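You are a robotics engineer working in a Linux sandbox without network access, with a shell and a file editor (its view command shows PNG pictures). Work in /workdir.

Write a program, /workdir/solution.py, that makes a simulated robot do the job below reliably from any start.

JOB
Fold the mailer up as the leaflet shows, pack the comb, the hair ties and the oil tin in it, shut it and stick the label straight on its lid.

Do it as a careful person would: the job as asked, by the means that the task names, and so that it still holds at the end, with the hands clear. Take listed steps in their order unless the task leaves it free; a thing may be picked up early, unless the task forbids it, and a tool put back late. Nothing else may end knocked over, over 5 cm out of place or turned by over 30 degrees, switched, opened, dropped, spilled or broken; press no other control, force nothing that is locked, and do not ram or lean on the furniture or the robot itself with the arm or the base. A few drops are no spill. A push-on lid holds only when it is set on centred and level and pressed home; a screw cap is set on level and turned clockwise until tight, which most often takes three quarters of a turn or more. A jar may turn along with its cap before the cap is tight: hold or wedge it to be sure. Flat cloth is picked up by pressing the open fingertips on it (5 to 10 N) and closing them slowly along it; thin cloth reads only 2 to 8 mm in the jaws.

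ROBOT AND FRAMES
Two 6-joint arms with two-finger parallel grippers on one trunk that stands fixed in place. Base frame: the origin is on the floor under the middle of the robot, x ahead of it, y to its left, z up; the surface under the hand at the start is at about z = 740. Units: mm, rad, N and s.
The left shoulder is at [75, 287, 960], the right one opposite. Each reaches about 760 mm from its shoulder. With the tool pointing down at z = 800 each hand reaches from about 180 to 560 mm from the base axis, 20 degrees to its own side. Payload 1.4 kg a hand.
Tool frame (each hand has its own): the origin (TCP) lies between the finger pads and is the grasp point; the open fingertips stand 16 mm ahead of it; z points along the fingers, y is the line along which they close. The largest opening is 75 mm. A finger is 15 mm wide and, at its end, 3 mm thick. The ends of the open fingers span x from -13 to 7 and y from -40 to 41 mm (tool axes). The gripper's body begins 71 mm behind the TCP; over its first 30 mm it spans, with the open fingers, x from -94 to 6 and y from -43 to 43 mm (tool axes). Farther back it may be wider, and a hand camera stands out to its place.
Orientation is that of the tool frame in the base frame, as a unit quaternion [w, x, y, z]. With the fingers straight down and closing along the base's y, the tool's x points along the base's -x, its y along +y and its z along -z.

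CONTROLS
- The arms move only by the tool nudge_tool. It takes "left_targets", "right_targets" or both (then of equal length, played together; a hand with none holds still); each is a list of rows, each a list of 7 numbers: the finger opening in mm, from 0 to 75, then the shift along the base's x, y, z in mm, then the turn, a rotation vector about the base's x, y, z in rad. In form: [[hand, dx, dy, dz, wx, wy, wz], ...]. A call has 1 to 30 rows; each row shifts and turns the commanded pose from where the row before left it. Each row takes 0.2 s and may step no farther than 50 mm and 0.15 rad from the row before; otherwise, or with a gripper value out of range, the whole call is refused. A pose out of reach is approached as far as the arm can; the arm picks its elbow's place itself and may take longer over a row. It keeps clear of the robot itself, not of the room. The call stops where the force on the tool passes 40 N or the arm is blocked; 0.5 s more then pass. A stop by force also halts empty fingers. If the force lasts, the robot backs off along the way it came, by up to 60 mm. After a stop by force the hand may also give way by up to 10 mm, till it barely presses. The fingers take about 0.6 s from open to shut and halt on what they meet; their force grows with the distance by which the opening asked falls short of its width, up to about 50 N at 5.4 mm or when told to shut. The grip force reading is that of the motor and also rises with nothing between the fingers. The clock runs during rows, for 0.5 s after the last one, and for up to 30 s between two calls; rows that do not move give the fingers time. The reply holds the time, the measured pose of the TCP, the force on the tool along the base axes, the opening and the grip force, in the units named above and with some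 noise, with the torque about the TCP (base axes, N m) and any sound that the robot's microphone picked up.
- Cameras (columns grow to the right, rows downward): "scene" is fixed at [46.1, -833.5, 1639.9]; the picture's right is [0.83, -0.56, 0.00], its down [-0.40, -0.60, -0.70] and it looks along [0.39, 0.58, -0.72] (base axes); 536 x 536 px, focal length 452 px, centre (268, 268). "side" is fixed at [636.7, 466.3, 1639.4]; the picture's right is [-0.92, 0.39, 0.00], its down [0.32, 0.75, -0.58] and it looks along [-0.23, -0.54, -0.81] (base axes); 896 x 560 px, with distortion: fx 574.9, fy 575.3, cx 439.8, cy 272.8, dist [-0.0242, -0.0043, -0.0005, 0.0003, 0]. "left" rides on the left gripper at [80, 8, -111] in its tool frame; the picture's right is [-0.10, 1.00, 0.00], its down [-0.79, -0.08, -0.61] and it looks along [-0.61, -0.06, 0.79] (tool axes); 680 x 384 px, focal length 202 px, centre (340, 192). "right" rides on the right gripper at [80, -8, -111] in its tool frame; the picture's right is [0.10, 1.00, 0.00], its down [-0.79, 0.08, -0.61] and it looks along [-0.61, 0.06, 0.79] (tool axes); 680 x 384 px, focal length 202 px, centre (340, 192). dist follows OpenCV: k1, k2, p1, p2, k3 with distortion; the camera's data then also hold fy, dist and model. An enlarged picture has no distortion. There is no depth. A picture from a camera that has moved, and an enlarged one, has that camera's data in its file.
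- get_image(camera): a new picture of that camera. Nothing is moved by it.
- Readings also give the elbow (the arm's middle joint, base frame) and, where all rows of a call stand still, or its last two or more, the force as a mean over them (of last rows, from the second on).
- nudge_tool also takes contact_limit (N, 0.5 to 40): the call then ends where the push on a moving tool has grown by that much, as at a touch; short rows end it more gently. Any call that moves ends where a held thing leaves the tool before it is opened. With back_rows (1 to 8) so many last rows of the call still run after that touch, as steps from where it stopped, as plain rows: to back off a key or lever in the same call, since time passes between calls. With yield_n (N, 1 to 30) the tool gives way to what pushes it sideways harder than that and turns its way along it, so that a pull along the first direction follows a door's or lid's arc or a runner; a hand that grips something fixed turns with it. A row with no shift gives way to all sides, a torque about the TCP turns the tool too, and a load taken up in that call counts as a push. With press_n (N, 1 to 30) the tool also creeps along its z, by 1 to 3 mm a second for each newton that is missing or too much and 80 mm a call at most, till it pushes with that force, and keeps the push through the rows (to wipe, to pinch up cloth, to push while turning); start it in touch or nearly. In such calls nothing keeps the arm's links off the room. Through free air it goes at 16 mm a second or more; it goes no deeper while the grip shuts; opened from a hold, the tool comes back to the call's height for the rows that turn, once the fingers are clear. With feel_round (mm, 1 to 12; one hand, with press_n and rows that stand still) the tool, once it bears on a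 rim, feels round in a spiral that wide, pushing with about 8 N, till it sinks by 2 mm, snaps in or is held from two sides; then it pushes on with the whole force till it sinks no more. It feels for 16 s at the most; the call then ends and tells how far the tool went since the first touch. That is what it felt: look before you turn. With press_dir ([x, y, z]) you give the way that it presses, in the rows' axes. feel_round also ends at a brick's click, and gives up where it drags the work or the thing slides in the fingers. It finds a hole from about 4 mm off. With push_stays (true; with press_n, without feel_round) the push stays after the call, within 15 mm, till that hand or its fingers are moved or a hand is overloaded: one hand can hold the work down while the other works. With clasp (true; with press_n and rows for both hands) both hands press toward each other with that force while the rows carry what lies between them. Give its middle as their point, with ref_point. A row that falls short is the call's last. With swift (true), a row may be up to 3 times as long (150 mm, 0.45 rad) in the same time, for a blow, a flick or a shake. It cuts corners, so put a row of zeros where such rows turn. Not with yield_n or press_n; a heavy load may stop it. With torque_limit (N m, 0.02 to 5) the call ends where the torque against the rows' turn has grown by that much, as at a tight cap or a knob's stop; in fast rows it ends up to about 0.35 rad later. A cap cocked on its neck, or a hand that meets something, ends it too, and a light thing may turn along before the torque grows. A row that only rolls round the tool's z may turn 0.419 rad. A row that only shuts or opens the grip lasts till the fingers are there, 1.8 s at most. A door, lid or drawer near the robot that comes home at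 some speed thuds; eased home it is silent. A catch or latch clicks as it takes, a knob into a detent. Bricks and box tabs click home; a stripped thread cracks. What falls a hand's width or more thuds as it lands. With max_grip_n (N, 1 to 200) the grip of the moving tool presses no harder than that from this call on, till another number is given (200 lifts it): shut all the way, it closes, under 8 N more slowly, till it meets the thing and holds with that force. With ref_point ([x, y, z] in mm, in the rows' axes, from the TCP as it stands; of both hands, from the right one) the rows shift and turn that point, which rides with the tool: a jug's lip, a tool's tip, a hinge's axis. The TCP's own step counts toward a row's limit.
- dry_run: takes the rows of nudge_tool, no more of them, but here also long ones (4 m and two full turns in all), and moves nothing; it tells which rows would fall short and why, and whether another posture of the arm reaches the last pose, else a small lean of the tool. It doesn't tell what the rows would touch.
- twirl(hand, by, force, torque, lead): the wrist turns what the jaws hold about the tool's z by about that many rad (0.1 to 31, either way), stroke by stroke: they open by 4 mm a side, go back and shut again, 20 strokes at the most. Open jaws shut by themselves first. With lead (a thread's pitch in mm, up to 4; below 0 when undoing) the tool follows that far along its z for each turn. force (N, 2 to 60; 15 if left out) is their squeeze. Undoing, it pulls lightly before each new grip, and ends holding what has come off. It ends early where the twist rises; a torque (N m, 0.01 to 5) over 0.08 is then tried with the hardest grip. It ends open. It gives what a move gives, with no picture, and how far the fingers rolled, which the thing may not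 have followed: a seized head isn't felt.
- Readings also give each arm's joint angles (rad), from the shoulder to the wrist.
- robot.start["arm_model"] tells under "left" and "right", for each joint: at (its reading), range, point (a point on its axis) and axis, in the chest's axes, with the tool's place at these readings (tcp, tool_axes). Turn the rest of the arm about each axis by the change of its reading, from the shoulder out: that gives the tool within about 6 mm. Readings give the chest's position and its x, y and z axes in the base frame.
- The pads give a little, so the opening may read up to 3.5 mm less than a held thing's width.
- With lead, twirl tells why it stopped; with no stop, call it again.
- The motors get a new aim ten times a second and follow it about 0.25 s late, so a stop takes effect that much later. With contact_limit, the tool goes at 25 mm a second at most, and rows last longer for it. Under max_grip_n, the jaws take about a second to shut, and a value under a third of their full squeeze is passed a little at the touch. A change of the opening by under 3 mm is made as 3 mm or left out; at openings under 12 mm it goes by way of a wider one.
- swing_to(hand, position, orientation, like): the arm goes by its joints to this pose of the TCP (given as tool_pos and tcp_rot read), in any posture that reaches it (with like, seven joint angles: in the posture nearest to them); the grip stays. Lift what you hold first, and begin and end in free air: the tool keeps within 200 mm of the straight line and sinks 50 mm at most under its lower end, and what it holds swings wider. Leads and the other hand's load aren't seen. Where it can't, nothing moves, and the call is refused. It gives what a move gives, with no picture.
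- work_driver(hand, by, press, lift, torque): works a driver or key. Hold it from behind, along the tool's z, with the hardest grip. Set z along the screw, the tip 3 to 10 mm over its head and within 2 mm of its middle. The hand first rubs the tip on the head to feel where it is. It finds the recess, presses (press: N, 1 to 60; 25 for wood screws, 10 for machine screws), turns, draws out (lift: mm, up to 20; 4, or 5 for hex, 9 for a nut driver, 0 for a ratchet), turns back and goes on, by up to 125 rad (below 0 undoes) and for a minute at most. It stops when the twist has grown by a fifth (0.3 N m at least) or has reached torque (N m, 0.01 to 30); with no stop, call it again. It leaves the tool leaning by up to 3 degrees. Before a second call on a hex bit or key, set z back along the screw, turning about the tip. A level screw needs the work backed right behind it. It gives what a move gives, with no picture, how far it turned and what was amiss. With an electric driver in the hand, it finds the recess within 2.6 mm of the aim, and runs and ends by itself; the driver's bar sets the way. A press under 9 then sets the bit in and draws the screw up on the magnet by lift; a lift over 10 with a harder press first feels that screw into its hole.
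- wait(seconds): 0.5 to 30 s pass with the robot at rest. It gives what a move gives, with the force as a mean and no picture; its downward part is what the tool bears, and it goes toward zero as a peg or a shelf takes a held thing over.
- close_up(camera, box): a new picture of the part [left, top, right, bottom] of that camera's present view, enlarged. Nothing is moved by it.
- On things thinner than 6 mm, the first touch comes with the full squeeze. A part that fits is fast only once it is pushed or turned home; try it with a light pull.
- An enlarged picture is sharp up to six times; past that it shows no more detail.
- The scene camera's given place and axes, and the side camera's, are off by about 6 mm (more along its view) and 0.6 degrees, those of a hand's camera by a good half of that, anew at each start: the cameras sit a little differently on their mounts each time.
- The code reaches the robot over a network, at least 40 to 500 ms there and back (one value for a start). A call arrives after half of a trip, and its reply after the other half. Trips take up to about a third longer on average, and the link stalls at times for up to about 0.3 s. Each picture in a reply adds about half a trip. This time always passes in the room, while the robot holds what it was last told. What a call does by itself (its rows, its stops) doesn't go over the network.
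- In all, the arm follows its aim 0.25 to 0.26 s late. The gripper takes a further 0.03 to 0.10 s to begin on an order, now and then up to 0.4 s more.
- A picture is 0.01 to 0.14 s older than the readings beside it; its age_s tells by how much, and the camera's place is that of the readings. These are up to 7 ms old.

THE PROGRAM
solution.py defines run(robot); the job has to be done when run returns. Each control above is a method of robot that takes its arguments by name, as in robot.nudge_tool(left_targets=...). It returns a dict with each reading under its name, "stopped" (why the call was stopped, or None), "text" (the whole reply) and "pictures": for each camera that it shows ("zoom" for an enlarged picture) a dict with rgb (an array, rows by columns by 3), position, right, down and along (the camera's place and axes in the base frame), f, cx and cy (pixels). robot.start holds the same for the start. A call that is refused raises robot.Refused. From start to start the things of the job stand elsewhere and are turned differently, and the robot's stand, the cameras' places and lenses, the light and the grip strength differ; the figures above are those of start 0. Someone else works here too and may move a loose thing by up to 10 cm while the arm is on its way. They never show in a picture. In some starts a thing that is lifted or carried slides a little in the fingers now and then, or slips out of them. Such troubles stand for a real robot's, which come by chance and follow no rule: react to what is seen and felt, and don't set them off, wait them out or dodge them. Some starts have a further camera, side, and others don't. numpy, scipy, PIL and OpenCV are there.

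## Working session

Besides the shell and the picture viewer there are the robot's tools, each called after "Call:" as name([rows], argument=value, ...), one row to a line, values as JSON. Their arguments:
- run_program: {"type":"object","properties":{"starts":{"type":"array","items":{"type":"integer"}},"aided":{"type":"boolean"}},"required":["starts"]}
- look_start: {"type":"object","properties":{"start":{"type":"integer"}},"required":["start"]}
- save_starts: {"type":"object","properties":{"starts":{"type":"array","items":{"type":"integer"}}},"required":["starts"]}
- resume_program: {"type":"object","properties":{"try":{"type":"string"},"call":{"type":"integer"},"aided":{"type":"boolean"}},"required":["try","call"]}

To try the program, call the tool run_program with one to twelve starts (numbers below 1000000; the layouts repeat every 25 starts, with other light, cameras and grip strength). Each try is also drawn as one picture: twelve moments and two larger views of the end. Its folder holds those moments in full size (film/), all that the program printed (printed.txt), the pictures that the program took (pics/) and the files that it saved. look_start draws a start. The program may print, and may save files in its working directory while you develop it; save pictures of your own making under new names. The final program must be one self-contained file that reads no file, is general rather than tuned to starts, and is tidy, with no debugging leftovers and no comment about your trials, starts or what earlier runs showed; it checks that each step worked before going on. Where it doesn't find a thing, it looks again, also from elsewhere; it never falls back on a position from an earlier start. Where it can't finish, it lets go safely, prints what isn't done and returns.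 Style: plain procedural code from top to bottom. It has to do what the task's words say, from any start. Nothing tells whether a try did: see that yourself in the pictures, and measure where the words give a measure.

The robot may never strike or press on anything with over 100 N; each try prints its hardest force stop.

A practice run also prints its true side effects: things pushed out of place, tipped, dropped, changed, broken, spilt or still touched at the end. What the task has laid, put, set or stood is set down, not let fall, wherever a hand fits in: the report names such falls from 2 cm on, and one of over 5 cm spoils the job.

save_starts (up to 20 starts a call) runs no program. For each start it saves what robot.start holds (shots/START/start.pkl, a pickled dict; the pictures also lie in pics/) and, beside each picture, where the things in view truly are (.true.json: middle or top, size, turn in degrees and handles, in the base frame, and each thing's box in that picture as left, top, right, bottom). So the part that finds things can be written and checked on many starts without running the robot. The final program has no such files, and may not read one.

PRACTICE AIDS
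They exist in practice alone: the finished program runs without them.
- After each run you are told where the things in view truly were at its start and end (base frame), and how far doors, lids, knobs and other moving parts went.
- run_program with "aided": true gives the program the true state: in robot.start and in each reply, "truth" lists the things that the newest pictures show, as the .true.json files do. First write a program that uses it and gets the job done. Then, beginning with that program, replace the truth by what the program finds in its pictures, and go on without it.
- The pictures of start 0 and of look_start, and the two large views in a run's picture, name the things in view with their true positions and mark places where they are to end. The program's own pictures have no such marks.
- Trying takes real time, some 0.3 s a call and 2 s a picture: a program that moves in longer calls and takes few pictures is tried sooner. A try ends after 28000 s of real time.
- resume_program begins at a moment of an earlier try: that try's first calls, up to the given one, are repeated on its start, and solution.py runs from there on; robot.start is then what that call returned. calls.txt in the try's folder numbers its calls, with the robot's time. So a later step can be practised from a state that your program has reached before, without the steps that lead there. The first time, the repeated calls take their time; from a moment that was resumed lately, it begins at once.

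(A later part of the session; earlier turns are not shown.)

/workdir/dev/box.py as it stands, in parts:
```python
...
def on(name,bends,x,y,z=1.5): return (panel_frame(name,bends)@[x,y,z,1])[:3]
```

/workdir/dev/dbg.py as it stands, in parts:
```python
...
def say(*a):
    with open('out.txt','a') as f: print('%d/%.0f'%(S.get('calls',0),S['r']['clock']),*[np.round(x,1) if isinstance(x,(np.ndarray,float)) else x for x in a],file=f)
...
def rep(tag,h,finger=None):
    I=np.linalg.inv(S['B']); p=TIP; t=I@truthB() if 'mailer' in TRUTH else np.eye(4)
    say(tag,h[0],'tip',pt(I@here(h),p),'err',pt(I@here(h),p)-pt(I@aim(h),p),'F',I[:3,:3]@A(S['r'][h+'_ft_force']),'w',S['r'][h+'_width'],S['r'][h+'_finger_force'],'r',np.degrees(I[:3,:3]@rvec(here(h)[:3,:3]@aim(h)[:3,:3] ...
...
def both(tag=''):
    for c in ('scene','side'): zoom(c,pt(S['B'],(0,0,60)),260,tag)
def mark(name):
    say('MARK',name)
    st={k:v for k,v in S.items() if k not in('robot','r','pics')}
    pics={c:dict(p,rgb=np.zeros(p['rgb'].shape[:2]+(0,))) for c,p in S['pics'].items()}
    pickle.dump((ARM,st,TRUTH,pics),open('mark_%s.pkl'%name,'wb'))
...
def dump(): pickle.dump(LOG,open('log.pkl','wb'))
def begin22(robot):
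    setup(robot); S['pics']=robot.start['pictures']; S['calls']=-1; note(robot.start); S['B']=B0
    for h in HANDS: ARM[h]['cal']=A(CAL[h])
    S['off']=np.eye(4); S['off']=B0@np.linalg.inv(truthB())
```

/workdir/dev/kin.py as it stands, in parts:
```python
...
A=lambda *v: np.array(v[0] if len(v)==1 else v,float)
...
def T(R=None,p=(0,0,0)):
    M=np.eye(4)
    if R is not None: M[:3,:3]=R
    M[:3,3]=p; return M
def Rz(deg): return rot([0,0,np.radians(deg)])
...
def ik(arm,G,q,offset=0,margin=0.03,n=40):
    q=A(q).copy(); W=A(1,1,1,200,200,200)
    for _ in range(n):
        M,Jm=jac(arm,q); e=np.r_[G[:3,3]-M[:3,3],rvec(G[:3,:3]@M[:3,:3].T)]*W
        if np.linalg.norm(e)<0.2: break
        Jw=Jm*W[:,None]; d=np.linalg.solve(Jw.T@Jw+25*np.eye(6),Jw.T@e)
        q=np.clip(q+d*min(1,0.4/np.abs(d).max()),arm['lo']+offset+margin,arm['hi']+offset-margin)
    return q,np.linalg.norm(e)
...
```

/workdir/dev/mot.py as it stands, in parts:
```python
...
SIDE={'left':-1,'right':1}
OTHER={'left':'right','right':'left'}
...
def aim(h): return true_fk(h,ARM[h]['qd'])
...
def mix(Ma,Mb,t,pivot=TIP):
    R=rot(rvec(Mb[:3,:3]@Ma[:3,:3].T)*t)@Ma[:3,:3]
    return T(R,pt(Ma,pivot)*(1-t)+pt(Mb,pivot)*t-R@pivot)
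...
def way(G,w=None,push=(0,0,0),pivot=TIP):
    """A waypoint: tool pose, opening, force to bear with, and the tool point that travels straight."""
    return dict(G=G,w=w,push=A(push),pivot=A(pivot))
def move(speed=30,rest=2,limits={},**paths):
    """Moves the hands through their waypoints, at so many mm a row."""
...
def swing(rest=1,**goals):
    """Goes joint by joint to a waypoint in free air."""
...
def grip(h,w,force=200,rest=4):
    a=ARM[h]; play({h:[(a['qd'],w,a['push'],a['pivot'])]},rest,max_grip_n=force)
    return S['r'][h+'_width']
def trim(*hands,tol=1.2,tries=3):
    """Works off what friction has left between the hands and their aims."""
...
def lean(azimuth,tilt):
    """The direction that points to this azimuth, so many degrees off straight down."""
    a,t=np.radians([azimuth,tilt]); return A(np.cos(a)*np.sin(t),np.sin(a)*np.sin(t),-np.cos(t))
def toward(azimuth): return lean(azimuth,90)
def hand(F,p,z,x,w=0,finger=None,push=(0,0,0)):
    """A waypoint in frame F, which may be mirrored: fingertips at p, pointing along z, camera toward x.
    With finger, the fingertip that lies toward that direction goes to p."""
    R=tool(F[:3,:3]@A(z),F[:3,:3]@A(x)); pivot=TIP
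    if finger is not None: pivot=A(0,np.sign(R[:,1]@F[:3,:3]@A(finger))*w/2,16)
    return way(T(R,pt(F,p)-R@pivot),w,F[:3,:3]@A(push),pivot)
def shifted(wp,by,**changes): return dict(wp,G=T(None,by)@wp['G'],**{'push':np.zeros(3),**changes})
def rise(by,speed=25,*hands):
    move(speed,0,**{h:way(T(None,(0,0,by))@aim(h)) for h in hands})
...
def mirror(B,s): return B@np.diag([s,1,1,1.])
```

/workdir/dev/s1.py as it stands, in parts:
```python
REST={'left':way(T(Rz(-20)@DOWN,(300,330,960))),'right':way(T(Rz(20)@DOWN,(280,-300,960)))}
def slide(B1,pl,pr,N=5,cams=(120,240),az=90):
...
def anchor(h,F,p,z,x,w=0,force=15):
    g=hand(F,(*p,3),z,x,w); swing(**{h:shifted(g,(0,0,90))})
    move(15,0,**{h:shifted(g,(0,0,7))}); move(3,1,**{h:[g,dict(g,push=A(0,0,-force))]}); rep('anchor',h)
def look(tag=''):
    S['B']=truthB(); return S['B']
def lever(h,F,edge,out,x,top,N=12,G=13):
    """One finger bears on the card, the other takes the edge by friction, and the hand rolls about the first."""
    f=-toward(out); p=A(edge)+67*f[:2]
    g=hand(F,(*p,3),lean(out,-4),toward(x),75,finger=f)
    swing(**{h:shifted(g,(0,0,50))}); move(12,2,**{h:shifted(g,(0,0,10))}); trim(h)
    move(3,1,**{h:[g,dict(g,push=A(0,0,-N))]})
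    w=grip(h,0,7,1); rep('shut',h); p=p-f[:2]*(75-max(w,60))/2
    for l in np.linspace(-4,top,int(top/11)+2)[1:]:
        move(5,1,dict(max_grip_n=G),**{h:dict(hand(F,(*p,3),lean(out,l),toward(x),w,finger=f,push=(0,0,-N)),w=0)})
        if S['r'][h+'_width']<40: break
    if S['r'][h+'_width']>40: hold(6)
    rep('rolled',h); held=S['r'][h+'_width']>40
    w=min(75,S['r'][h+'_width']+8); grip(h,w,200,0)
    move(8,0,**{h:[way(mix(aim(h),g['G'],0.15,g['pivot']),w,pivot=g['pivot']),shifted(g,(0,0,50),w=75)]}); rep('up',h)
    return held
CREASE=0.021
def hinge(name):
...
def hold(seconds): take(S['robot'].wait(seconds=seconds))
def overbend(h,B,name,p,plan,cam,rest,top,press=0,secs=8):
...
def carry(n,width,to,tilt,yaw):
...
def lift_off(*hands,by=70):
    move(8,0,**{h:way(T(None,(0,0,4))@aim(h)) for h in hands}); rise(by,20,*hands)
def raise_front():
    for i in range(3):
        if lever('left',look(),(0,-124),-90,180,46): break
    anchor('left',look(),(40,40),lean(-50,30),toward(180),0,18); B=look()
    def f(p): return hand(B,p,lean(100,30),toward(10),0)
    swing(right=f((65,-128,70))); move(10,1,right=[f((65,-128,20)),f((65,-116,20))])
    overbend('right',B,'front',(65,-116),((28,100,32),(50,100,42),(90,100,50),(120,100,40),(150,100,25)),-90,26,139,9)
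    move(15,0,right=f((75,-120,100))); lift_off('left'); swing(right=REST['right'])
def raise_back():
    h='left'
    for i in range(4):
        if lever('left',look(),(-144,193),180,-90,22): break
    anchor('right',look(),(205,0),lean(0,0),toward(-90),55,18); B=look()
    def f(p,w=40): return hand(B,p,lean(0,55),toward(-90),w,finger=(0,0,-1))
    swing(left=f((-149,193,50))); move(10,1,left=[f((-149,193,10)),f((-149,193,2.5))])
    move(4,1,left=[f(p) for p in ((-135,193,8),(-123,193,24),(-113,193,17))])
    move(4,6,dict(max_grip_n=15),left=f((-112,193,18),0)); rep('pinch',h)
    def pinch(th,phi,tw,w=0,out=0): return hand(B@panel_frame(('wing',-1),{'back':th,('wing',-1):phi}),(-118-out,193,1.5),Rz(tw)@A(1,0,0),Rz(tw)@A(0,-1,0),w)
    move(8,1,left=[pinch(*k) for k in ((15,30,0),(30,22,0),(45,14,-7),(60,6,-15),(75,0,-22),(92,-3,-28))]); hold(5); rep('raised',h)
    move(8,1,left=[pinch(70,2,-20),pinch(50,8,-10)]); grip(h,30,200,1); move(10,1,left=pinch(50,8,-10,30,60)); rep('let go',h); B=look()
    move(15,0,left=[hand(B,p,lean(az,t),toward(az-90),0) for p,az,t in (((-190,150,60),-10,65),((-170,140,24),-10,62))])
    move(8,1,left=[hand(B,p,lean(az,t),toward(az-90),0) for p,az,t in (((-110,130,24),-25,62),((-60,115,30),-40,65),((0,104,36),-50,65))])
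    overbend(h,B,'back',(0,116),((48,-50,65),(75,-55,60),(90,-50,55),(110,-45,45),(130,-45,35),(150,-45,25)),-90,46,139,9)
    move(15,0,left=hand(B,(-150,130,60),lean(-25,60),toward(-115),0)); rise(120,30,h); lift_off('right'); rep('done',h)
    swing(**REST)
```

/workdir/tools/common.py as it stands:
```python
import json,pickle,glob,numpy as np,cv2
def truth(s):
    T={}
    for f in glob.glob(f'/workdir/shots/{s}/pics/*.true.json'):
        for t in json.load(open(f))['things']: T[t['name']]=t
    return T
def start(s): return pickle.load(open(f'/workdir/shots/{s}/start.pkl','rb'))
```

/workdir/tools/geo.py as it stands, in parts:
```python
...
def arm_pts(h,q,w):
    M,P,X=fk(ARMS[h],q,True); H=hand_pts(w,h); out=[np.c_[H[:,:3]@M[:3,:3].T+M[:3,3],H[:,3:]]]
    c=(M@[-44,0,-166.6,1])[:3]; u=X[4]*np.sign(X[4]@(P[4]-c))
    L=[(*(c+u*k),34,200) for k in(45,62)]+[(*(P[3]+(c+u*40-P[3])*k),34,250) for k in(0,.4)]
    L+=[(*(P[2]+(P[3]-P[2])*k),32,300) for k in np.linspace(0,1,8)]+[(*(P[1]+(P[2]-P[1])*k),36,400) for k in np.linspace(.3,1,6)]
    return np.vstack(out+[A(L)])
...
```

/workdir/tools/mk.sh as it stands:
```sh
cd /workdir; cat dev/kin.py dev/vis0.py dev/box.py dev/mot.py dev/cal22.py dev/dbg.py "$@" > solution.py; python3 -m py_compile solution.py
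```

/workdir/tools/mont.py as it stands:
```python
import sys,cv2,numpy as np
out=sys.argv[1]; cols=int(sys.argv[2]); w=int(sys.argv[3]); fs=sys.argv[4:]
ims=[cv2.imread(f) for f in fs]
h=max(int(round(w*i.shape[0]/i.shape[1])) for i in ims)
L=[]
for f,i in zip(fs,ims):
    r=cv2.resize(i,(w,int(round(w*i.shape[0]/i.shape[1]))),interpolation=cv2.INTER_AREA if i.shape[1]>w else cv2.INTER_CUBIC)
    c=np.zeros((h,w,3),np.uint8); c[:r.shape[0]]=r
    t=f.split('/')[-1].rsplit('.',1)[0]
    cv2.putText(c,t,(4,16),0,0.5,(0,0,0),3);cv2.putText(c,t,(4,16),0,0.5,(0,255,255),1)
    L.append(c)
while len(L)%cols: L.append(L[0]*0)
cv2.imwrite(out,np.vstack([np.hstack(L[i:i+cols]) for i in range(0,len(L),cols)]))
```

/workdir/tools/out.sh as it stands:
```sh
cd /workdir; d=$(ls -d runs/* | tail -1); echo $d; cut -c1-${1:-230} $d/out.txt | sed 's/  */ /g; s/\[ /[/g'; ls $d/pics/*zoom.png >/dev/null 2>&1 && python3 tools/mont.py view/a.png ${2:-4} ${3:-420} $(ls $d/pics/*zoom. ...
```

```bash
cd /workdir/tools; cat > t6.py <<'E'
from geo import *
o=pickle.load(open('/workdir/runs/036_start22/probe.pkl','rb')); rows=[]
for G,w,q,t in o:
    m=re.search(r'\(row (\d+): ([^;]*); short by ([\d.]+)',t)
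    if not m or 'body' not in m[2]: continue
    k=int(m[1]); Gk=T(None,(-9*(k-2)+float(m[3]),0,0))@G; q,e=ik(ARMS['left'],Gk,q); P=arm_pts('left',q,w); P=P[P[:,4]<400]
    e=np.maximum(np.c_[P[:,0]-157,P[:,2]-845],0); d=np.linalg.norm(e,axis=1)-P[:,3]; i=d.argmin()
    rows.append((P[i,4],d[i],*P[i,:3],k))
rows=A(rows); print(len(rows))
for dd in np.unique(rows[:,0]):
    r=rows[rows[:,0]==dd]; r=r[r[:,4].argsort()]; print(dd,len(r),[(int(a[1]),int(a[3]),int(a[4])) for a in r][:26])
E
python3 t6.py
```

```text
138
0.0 9 [(8, 132, 762), (30, 84, 783), (9, 28, 798), (32, 196, 820), (8, 123, 822), (35, 161, 834), (7, 39, 839), (10, 73, 845), (8, 70, 846)]
6.0 1 [(10, 214, 847)]
11.0 2 [(9, 192, 846), (38, 129, 855)]
18.0 3 [(11, 122, 845), (12, 9, 848), (12, 246, 851)]
25.0 5 [(19, 89, 771), (19, 267, 796), (14, 88, 848), (15, 150, 851), (12, 229, 852)]
33.0 13 [(15, 155, 837), (14, 127, 844), (16, 211, 844), (17, 105, 845), (21, 102, 846), (13, 149, 851), (17, 221, 851), (46, 325, 852), (15, 115, 852), (34, 204, 852), (17, 81, 854), (27, 46, 854), (37, 7, 856)]
42.0 4 [(16, 53, 848), (28, 12, 854), (19, -16, 857), (27, 5, 859)]
50.0 8 [(24, 272, 842), (12, 238, 843), (21, 99, 846), (22, 134, 850), (20, 56, 852), (21, 226, 853), (20, 41, 853), (20, 17, 860)]
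58.0 2 [(24, 191, 845), (26, 91, 856)]
64.0 5 [(23, 142, 816), (18, 148, 834), (19, 249, 851), (26, 238, 857), (50, 194, 863)]
68.0 41 [(12, 394, 766), (24, 394, 787), (21, 232, 812), (23, 150, 823), (22, 107, 825), (20, 34, 825), (18, 113, 829), (12, 219, 829), (14, 76, 830), (25, 315, 830), (13, 96, 831), (11, 41, 832), (22, 113, 834), (13, 170, 836), (12, 206, 837), (12, 125, 839), (26, 165, 843), (27, 75, 844), (29, 248, 844), (21, 221, 845), (22, 22, 846), (26, -42, 848), (20, 2, 848), (26, 181, 852), (23, 263, 852), (26, 287, 852)]
101.0 15 [(11, 352, 816), (7, 123, 829), (0, 110, 841), (24, 275, 844), (7, 179, 845), (9, 27, 845), (22, 27, 845), (8, 239, 845), (10, 52, 848), (12, 113, 857), (23, 19, 858), (21, 141, 863), (23, 327, 864), (31, 117, 871), (56, 205, 884)]
129.0 1 [(11, 69, 869)]
130.0 27 [(10, 128, 807), (9, 119, 822), (10, 57, 830), (8, 169, 833), (10, 255, 836), (10, 284, 844), (10, 236, 845), (8, 277, 847), (11, 197, 848), (10, 356, 849), (7, 270, 849), (10, 287, 850), (11, 305, 854), (11, 57, 859), (7, 222, 859), (8, 318, 860), (10, 214, 861), (8, 159, 864), (25, 139, 866), (11, 173, 868), (8, 106, 868), (10, 399, 870), (12, 342, 876), (13, 4, 877), (18, 327, 882), (19, 281, 883)]
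200.0 1 [(10, -171, 880)]
201.0 1 [(10, 92, 876)]
```

```bash
cd /workdir; python3 - <<'E'
s=open('dev/s1.py').read()
a=s.index('def lever('); b=s.index('CREASE=')
s=s[:a]+'''def lever(h,F,edge,out,x,top,N=12,G=13):
    """One finger bears on the card, the other takes the edge by friction, and the hand rolls about the first."""
    f=-toward(out); p=A(edge)+67*f[:2]
    def at(l,w=75,push=N): return hand(F,(*(p-f[:2]*(75-max(w,60))/2),3),lean(out,l),toward(x),w,finger=f,push=(0,0,-push))
    g=at(-5.5,75,0)
    swing(**{h:shifted(g,(0,0,50))}); move(12,2,**{h:shifted(g,(0,0,11))}); trim(h)
    move(3,0,**{h:[g,at(-5.5),at(-4.5)]})
    w=grip(h,0,7,1); rep('shut',h)
    move(1,1,dict(max_grip_n=G),**{h:dict(at(1,w),w=0)}); w=S['r'][h+'_width']; rep('slow',h)
    if w>40: move(5,1,dict(max_grip_n=G),**{h:dict(at(top,w),w=0)})
    held=S['r'][h+'_width']>40
    if held: hold(7)
    rep('rolled',h); w=min(75,S['r'][h+'_width']+8); grip(h,w,200,0)
    move(8,0,**{h:[way(mix(aim(h),g['G'],0.15,g['pivot']),w,pivot=g['pivot']),shifted(g,(0,0,50),w=75)]}); rep('up',h)
    return held
'''+s[b:]
s=s.replace('''    def f(p): return hand(B,p,lean(100,30),toward(10),0)
    swing(right=f((65,-128,70))); move(10,1,right=[f((65,-128,20)),f((65,-116,20))])
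    overbend('right',B,'front',(65,-116),((28,100,32),(50,100,42),(90,100,50),(120,100,40),(150,100,25)),-90,26,139,9)''','''    def f(p): return hand(B,p,lean(85,30),toward(-5),0)
    swing(right=f((78,-129,70))); move(10,1,right=[f((78,-129,18)),f((78,-117,18))])
    overbend('right',B,'front',(78,-116),((26,85,30),(50,85,40),(90,90,50),(120,95,40),(150,100,25)),-90,24,139,10)''').replace("(75,-120,100)","(85,-110,100)").replace("-90,46,139,9)","-90,44,139,11)").replace("anchor('left',look(),(40,40)","anchor('left',look(),(50,40)")
s+='''def shift(B1):
    """Moves the box by its front wall."""
    h='right'
    def at(B,z,w): return hand(B,(45,-62,z),lean(0,0),toward(0),w)
    B=look(); swing(right=at(B,110,40)); move(15,1,right=at(B,42,40)); grip(h,0,12,3); rep('wall',h)
    move(10,3,right=[at(mix(B,B1,t,np.zeros(3)),43,0) for t in (0.33,0.67,1)])
    grip(h,40,200,1); rise(70,25,h); look(); say(S['B'][:3,3],TRUTH['mailer']['yaw'])
WALLS={'front':84,'back':84}
def ear(n,a,r=45,u=25): return on((n+' ear',1),{**WALLS,(n+' ear',1):a},95+r,(59+u)*(1 if n=='back' else -1),-2)
def ears(h):
    s=SIDE[h]; anchor(OTHER[h],mirror(look(),s),(-205,-10),lean(0,0),toward(-90),55,15); F=mirror(look(),s)
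    def f(n,a,r=45,up=0): return shifted(hand(F,ear(n,a,r),*((lean(190,60),toward(-80)) if n=='back' else (lean(170,48),toward(-10))),0),(0,0,up))
    for n in ('back','front'):
        swing(**{h:f(n,-22,90,60)}); move(12,0,**{h:[f(n,-22,75),f(n,-22)]})
        move(7,1,**{h:[f(n,a) for a in (0,20,40,60,80)]}); hold(4); rep(n,h)
        move(12,0,**{h:[f(n,55,48),f(n,25,60),f(n,10,90,20)]}); rep('off',h)
    def g(a,r=45): p=ear('back',a,r); return hand(F,(p[0],0,26),lean(180,48),toward(0),min(75,2*p[1]-3),push=(-2*np.clip(a-45,0,45)/45,0,0))
    move(15,2,**{h:shifted(g(25),F[:3,0]*35)}); move(7,2,**{h:[g(a) for a in (25,45,60,75,90,105,120,135,148)]}); hold(7); rep('both',h)
    move(10,0,**{h:[g(120),g(95),shifted(g(90),F[:3,0]*70)]}); rep('out',h)
'''
open('dev/s1.py','w').write(s)
E
cat > dev/e10.py <<'E'
def run(robot):
    begin22(robot)
    swing(right=REST['right'])
    carry('hair ties',48,(330,520),0,30); carry('oil tin',52,(220,470),0,30); carry('comb',40,(490,490),30,20)
    slide(T(Rz(-50),(375,50,740)),(-110,20),(110,-20))
    swing(right=REST['right']); mark('A')
    raise_front(); mark('B')
    raise_back(); mark('C')
    shift(T(Rz(-90),(350,70,740))); swing(right=REST['right']); mark('D')
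    ears('left'); lift_off('right'); swing(**REST); both(); mark('E')
    dump()
E
tools/mk.sh dev/s1.py dev/e10.py
```

```text
(no output)
```

Call:
run_program(starts=[22], aided=true)

```text
start 22: the program ran to its end; ended at 388 s after 147 calls; force stops 1, the hardest at 40 N; side effects: none; picture: runs/037_start22/film.png
truly, at the start (base frame, mm): mailer middle [313.0, -4.0, 741.0], turned -68.0 degrees; comb middle [619.0, 320.0, 748.0], turned 14.0 degrees; mailer inside top [317.0, -2.0, 743.0], turned -68.0 degrees; hair ties middle [435.0, 397.0, 748.0], turned 43.0 degrees; oil tin middle [360.0, 240.0, 749.0], turned -49.0 degrees; label middle [412.0, -304.0, 815.0], turned -96.0 degrees; mailer front wall middle [228.0, -37.0, 741.0], turned to 0.0 degrees (shut 90.0, open 0.0); mailer left inner wall middle [239.0, 184.0, 741.0], turned to 0.0 degrees (shut 90.0, open 0.0); mailer left back ear middle [352.0, 142.0, 741.0], turned to 0.0 degrees (shut 90.0, open 0.0); mailer left wall top middle [252.0, 152.0, 741.0], turned to 0.0 degrees (shut 90.0, open 0.0); mailer right front ear middle [274.0, -149.0, 741.0], turned to -0.0 degrees (shut 90.0, open 0.0); mailer left outer wall middle [265.0, 118.0, 741.0], turned to -0.0 degrees (shut 90.0, open 0.0); mailer left front ear middle [185.0, 76.0, 741.0], turned to -0.0 degrees (shut 90.0, open 0.0); mailer right outer wall middle [362.0, -125.0, 741.0], turned to -0.0 degrees (shut 90.0, open 0.0); mailer left lid wing middle [442.0, 167.0, 741.0], turned to 0.0 degrees (shut 90.0, open 0.0); mailer back wall middle [399.0, 30.0, 741.0], turned to -0.0 degrees (shut 90.0, open 0.0)
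truly, at the end (base frame, mm): mailer middle [329.0, 6.0, 742.0], turned -41.0 degrees; comb middle [494.0, 479.0, 748.0], turned 19.0 degrees; mailer inside top [332.0, 9.0, 743.0], turned -41.0 degrees; hair ties middle [332.0, 512.0, 748.0], turned 29.0 degrees; oil tin middle [222.0, 462.0, 749.0], turned -8.0 degrees; label middle [412.0, -304.0, 815.0], turned -96.0 degrees; mailer left lid wing middle [340.0, 187.0, 831.0], turned to 5.1 degrees (shut 90.0, open 0.0); mailer tuck flap middle [464.0, 160.0, 891.0], turned to 0.2 degrees (shut 90.0, open 0.0); label feeder middle [454.0, -308.0, 777.0], turned -96.0 degrees; mailer left back ear middle [291.0, 147.0, 764.0], turned to 0.2 degrees (shut 90.0, open 0.0); mailer right front ear middle [367.0, -136.0, 762.0], turned to 0.0 degrees (shut 90.0, open 0.0); mailer lid middle [424.0, 115.0, 829.0], turned to 0.7 degrees (shut 90.0, open 0.0); mailer left inner wall middle [177.0, 139.0, 742.0], turned to 0.1 degrees (shut 90.0, open 0.0); mailer front wall middle [275.0, -56.0, 763.0], turned to 42.2 degrees (shut 90.0, open 0.0); mailer left wall top middle [203.0, 116.0, 742.0], turned to 0.1 degrees (shut 90.0, open 0.0); mailer left outer wall middle [231.0, 92.0, 742.0], turned to 0.0 degrees (shut 90.0, open 0.0)
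truly, parts that move: mailer front wall turns from 90 (shut) to 0 (open) degrees: 0 at the start, 0 to 85.2 on the way, 42.2 at the end; mailer left inner wall turns from 90 (shut) to 0 (open) degrees: 0 at the start, 0 to 0.1 on the way, 0.1 at the end; mailer left back ear turns from 90 (shut) to 0 (open) degrees: 0 at the start, 0 to 0.2 on the way, 0.2 at the end; mailer left wall top turns from 90 (shut) to 0 (open) degrees: 0 at the start, 0 to 0.2 on the way, 0.1 at the end; mailer right front ear turns from 90 (shut) to 0 (open) degrees: -0 at the start, -0 to -0 on the way, 0 at the end; mailer left outer wall turns from 90 (shut) to 0 (open) degrees: -0 at the start, -0.1 to 0.2 on the way, 0 at the end; mailer left front ear turns from 90 (shut) to 0 (open) degrees: -0 at the start, -0 to -0 on the way, -0 at the end; mailer right outer wall turns from 90 (shut) to 0 (open) degrees: -0 at the start, -1.6 to 2.3 on the way, 0 at the end
```

```bash
cd /workdir; tools/out.sh 190 2 600
```

```text
runs/037_start22
5/13 got l tip [-329.3 263.2 2.3] err [-3.2 0. -2.7] F [0.6 0.4 3.1] w 47.2 11.1 r [-0.2 0.5 0.5] B [0. 0. 0.] 
14/34 got l tip [-206.3 132.7 3.5] err [2.5 -2.1 -1.5] F [-0.5 0. 3.4] w 51.3 14.6 r [-0.2 -0. -0.4] B [0. 0. 0.] 
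23/56 got l tip [-181. 403.5 3.8] err [4.8 -1.5 -1.2] F [-1.1 -1.7 4.2] w 39.2 13.8 r [0.1 0. -0.1] B [0. 0. 0.] 
32/80 [374.1 47.2 740. ] -56.0
33/83 MARK A
37/95 shut l tip [0.4 -97.8 -0.3] err [0.4 -3.4 -0.4] F [1. 0. 13.3] w 51.1 7.7 r [-2. 0.1 -0.2] B [-1. -4. 0.] 
38/99 slow l tip [0.4 -95.7 2.6] err [0.4 -5.7 -0.8] F [-2.5 -1.4 7. ] w 49.7 9.1 r [-0.6 0.1 0.1] B [-1. -4. 0.] fw=4
40/112 rolled l tip [-0.1 -84.1 22.5] err [-0.1 -2.3 1.6] F [-2.4 -3.3 13.9] w 49.1 14.6 r [0.2 0.6 -0.6] B [-1. -4. 0.] fw=48
42/116 up l tip [-0.7 -97.8 49.7] err [-0.7 -3.5 0.3] F [0.6 -0.2 -1.5] w 75.1 0.0 r [-1. 0.4 -0.7] B [-1. -4. 0.] fw=24
45/123 anchor l tip [48.1 41.6 0.6] err [-1.9 1.6 -2.4] F [-0.1 2.4 21.7] w 0.0 42.2 r [0.5 1. 0.2] B [0. 0. 0.] fw=24
48/137 top r tip [82. -61.8 10.9] err [4. -43.2 -31.1] F [0.2 -8.7 3.3] w 0.0 43.8 r [-9.3 -0.2 -1.2] B [0. 0. 0.] fw=85
49/138 STOPPED stopped in row 4 (right hand): the force on the tool passed its limit at 40 N (the reading
50/140 press r tip [81.8 -67.2 -0.1] err [3.8 -51.3 -39.1] F [0.7 -2.8 2.1] w 0.0 0.1 r [-10.4 0.1 -0.8] B [0. 7. 2.] fw=78
51/149 held r tip [82.2 -67. 0.1] err [4.2 -51.1 -38.9] F [0.8 -3.7 2.4] w 0.0 0.0 r [-10.5 0.2 -0.8] B [0. 7. 2.] fw=78
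52/153 back r tip [77.1 -88.9 47.1] err [-1. -3.9 -5.4] F [1.1 -0.3 -4. ] w 0.0 0.1 r [-0.9 0.2 0.3] B [0. 7. 2.] fw=55
56/163 MARK B
63/181 shut l tip [-119.1 195.4 -0.6] err [-4.7 2.4 -0.7] F [-0.7 -0.6 14.6] w 57.2 4.9 r [1.4 2.1 0.3] B [-1. 1. -0.] fw~43
64/185 slow l tip [-118. 193.8 1. ] err [-4.9 0.8 -2.5] F [-3.8 -0.6 14.6] w 54.5 12.0 r [0.4 -0.5 0.2] B [-1. 1. -0.] fw~43 llw=3
66/196 rolled l tip [-115. 193. 11.6] err [-5.3 -0. -1.6] F [-4.9 0.1 14.5] w 51.5 15.2 r [0.4 -0.1 -0.1] B [-1. 1. -0.] fw~43 llw=24
68/200 up l tip [-116.8 185.8 46.2] err [-2.5 -7.2 -3.2] F [2.8 2.7 -0.2] w 73.1 0.0 r [-0.4 0.1 -0. ] B [2. -3. -0.] fw~43 llw=9
68/200 IK short right 13.9 [497.5 -118.5 849. ] [22.3 70.2 24.5 86.3 89.7 -12. ]
71/209 anchor r tip [198.8 -10.9 0.5] err [-6.2 -10.9 -2.5] F [-1.8 -3.7 22.4] w 55.1 0.1 r [-2.2 0.5 -0.3] B [0. 0. -0.] fw~43 llw=9
75/220 pinch l tip [-110.8 185.3 15.5] err [1.2 -7.7 -2.5] F [1.7 -1. 1.1] w 2.2 39.8 r [-0.4 -1.9 -0.8] B [0. 0. -0.] fw~43 llw=33 rbe=1
78/234 raised l tip [-114. 52.9 137.3] err [4. -3.1 1.9] F [3.1 2.2 -1.2] w 2.5 16.5 r [0.7 -0.7 -1. ] B [-1. -7. 2.] fw~43 llw=-5 lid=10 rbe=1 riw=2 row=-2 rwt=2
81/241 let go l tip [-178.2 130.5 107.4] err [-1.1 -5. -4.9] F [-0.3 -0.9 -2.5] w 29.5 0.0 r [-0.4 0.3 -0.8] B [-2. -7. 2.] bw~42 fw~43 llw=5 rbe=1
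84/255 top l tip [-15.8 17.9 19.9] err [-15.8 -0.8 -22.1] F [-0.7 5. 0.3] w 0.0 42.0 r [1.6 2.8 -1.2] B [3. -42. 11.] bw=85 fw~43 llw=9 lid=2 row=2
85/257 press l tip [-29.7 15.2 2.2] err [-29.7 -0.7 -36.8] F [-0.6 2.1 0.7] w 0.0 42.5 r [3.5 7. -1.5] B [2. -42. 11.] bw=88 fw~43 llw=7 lid=4
86/266 held l tip [-30.5 14.3 1.4] err [-30.5 -1.6 -37.6] F [-1. 2. 0.6] w 0.0 41.6 r [3.5 7.2 -1.4] B [2. -42. 11.] bw=89 fw~43 llw=7 lid=4
87/269 back l tip [-2.1 79.3 45. ] err [-2.1 -5.7 -7.4] F [-1.8 -4.1 1.3] w 0.0 42.0 r [-0.3 0.3 -0.8] B [2. -42. 11.] bw=46 fw~43 llw=5
91/277 done l tip [-149.7 122.6 179.4] err [0.3 -7.4 -0.6] F [-0.5 -0.2 -1.5] w 0.0 42.3 r [-0.2 -0.7 -0.8] B [2. -42. 11.] bw~45 fw~43 llw=5
92/281 MARK C
95/292 wall r tip [43.2 -62.7 39.9] err [-1.8 -0.7 -2.1] F [0.6 0.7 1.3] w 0.0 30.9 r [0.4 0.2 -0.1] B [0. 0. -0.] bw=45 fw=42 llw=5
98/298 [335.7 13.5 740. ] -41.0
99/301 MARK D
102/309 anchor r tip [201.6 -9.6 0.5] err [-3.4 0.4 -2.5] F [1.1 -0.2 18.5] w 54.9 0.0 r [0. -0. -0.1] B [0. 0. -0.] bw=45 fw=42 llw=5
102/309 IK short left 2.3 [254.4 213.4 830.5] [-19.1 6.2 173.3 -29.6 35.6 32.6]
103/312 TEXT ["left hand out of reach, approached as far as the arm can: row 12 (row 12: the arm would meet the robot's body; short by 9.0 mm and 0.07 rad)"]
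104/313 TEXT ["left hand out of reach, approached as far as the arm can: row 1 (row 1: the arm would meet the robot's body; short by 12.0 mm and 0.087 rad)"]
105/314 TEXT ["left hand out of reach, approached as far as the arm can: row 1 (row 1: the arm would meet the robot's body; short by 16.0 mm and 0.087 rad)"]
106/315 IK short left 2.3 [254.4 213.4 830.5] [-19.1 6.2 173.3 -29.6 35.6 32.6]
107/317 IK short left 4.9 [275.5 173.7 772.3] [-2.4 50.3 171.3 -86.3 45.7 53.3]
108/318 TEXT ["left hand out of reach, approached as far as the arm can: row 1 (row 1: the arm would meet the robot's body; short by 11.0 mm and 0.017 rad)"]
109/318 TEXT ["left hand out of reach, approached as far as the arm can: row 1 (row 1: the arm would meet the robot's body; short by 9.0 mm and 0.017 rad)"]
110/319 TEXT ["left hand out of reach, approached as far as the arm can: row 1 (row 1: the arm would meet the robot's body; short by 13.0 mm and 0.017 rad)"]
110/319 IK short left 45.8 [261.4 164. 774. ] [1.2 55.2 173.3 -86.3 48.2 56.7]
110/319 IK short left 79.2 [252.6 151.1 775.6] [6.7 59.3 173.3 -86.3 52.3 61.4]
110/319 IK short left 103.8 [248.7 136. 777.1] [13.5 61.2 173.3 -86.3 57.6 66.6]
110/319 IK short left 110.3 [250.3 120.5 778.3] [19.8 59.8 173.3 -86.3 62.7 70.9]
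110/319 IK short left 101.0 [257.1 106.3 778.9] [24.2 56.1 173.3 -86.3 66.4 73.7]
111/321 TEXT ["left hand out of reach, approached as far as the arm can: row 6 (row 6: the arm would meet the robot's body; short by 7.0 mm and 0.0 rad)"]
112/322 TEXT ["left hand out of reach, approached as far as the arm can: row 1 (row 1: the arm would meet the robot's body; short by 8.0 mm and 0.0 rad)"]
113/323 TEXT ["left hand out of reach, approached as far as the arm can: row 1 (row 1: the arm would meet the robot's body; short by 8.0 mm and 0.0 rad)"]
114/328 back l tip [-153. 102.7 88.5] err [0. 0. 0.] F [-0.4 1. 2.6] w 0.0 42.0 r [0. 0. 0.] B [0. 0. -0.] bw~45 fw~42 llw=5
114/328 IK short left 116.7 [246.5 123.5 778.3] [19. 61.4 173.3 -86.3 62.1 70.4]
114/328 IK short left 110.6 [236.7 151.4 776.7] [7.2 65.9 173.3 -86.3 52.7 61.8]
114/328 IK short left 49.7 [217.5 180.5 795.6] [-8.7 52.7 173.3 -86.3 41.4 46.4]
115/330 TEXT ['left hand out of reach, approached as far as the arm can: row 8 (row 8: joint 3 at its end (1 is at the shoulder); short by 35.0 mm and 0.14 rad)']
116/331 TEXT ["left hand out of reach, approached as far as the arm can: row 1 (row 1: the arm would meet the robot's body; short by 10.0 mm and 0.035 rad)"]
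117/332 TEXT ["left hand out of reach, approached as far as the arm can: row 1 (row 1: the arm would meet the robot's body; short by 25.0 mm and 0.087 rad)"]
117/332 off l tip [-151.1 59.5 58.6] err [0. 0. 0.] F [-0.7 1.3 0.9] w 0.0 41.5 r [0. 0. 0.] B [0. 0. -0.] bw~45 fw~42 llw=5
119/334 TEXT ["left hand out of reach, approached as far as the arm can: row 1 (row 1: the arm would meet the robot's body; short by 10.0 mm and 0.07 rad)"]
120/335 TEXT ["left hand out of reach, approached as far as the arm can: row 1 (row 1: the arm would meet the robot's body; short by 10.0 mm and 0.07 rad)"]
121/336 TEXT ["left hand out of reach, approached as far as the arm can: row 1 (row 1: the arm would meet the robot's body; short by 10.0 mm and 0.07 rad)"]
123/338 TEXT ["left hand out of reach, approached as far as the arm can: row 2 (row 2: the arm would meet the robot's body; short by 8.0 mm and 0.052 rad)"]
124/340 TEXT ["left hand out of reach, approached as far as the arm can: row 6 (row 6: the arm would meet the robot's body; short by 14.0 mm and 0.07 rad)"]
125/341 TEXT ["left hand out of reach, approached as far as the arm can: row 1 (row 1: the arm would meet the robot's body; short by 10.0 mm and 0.07 rad)"]
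126/342 TEXT ["left hand out of reach, approached as far as the arm can: row 3 (row 3: the arm would meet the robot's body; short by 12.0 mm and 0.07 rad)"]
127/343 TEXT ["left hand out of reach, approached as far as the arm can: row 1 (row 1: the arm would meet the robot's body; short by 13.0 mm and 0.087 rad)"]
128/344 TEXT ["left hand out of reach, approached as far as the arm can: row 1 (row 1: the arm would meet the robot's body; short by 12.0 mm and 0.07 rad)"]
129/347 TEXT ["left hand out of reach, approached as far as the arm can: row 11 (row 11: the arm would meet the robot's body; short by 6.0 mm and 0.052 rad)"]
130/348 TEXT ["left hand out of reach, approached as far as the arm can: row 1 (row 1: the arm would meet the robot's body; short by 6.0 mm and 0.052 rad)"]
131/349 TEXT ["left hand out of reach, approached as far as the arm can: row 1 (row 1: the arm would meet the robot's body; short by 6.0 mm and 0.052 rad)"]
132/353 front l tip [-118.2 -26.7 95.5] err [0.7 -0.1 0.7] F [-1.7 0.9 0.5] w 0.0 41.7 r [-0. -0.1 -0. ] B [0. 0. -0.] bw~45 fw~42 llw~5
133/356 TEXT ["left hand out of reach, approached as far as the arm can: row 10 (row 10: the arm would meet the robot's body; short by 4.0 mm and 0.052 rad)"]
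134/357 TEXT ["left hand out of reach, approached as far as the arm can: row 1 (row 1: the arm would meet the robot's body; short by 9.0 mm and 0.087 rad)"]
135/358 TEXT ["left hand out of reach, approached as far as the arm can: row 1 (row 1: the arm would meet the robot's body; short by 4.0 mm and 0.0 rad)"]
135/358 off l tip [-103.8 4.5 98.2] err [0. 0. 0.] F [1.2 0.9 -1.3] w 0.0 42.0 r [0. 0. 0.] B [0. 0. -0.] bw~45 fw~42 llw~5
135/358 IK short left 79.6 [194.7 131.9 776.7] [62.2 -1. 173.3 -47.7 104.6 12.6]
136/361 IK short left 10.6 [221.5 109.4 776.7] [57.7 9. 173.3 -50.9 101.4 9.4]
137/363 TEXT ["left hand out of reach, approached as far as the arm can: row 7 (row 7: the arm would meet the robot's body; short by 6.0 mm and 0.017 rad)"]
138/364 TEXT ["left hand out of reach, approached as far as the arm can: row 1 (row 1: the arm would meet the robot's body; short by 6.0 mm and 0.017 rad)"]
140/376 both l tip [-19.9 29.6 113.3] err [38.8 29.5 87.3] F [-1.9 0.1 0.5] w 67.0 0.1 r [-40.2 -2.4 16.2] B [0. 0. -0.] bw=45 fw=42 llw=5
140/376 IK short left 72.2 [197.5 129.5 776.7] [61.6 0.8 173.3 -48.9 104.2 12.1]
141/379 out l tip [-81.2 15.5 147.1] err [32.6 36.2 85.1] F [1.5 0.9 -0.8] w 30.2 0.1 r [-40.9 -1.2 12.4] B [0. 0. -0.] bw~45 fw~42 llw=5
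147/387 MARK E
```

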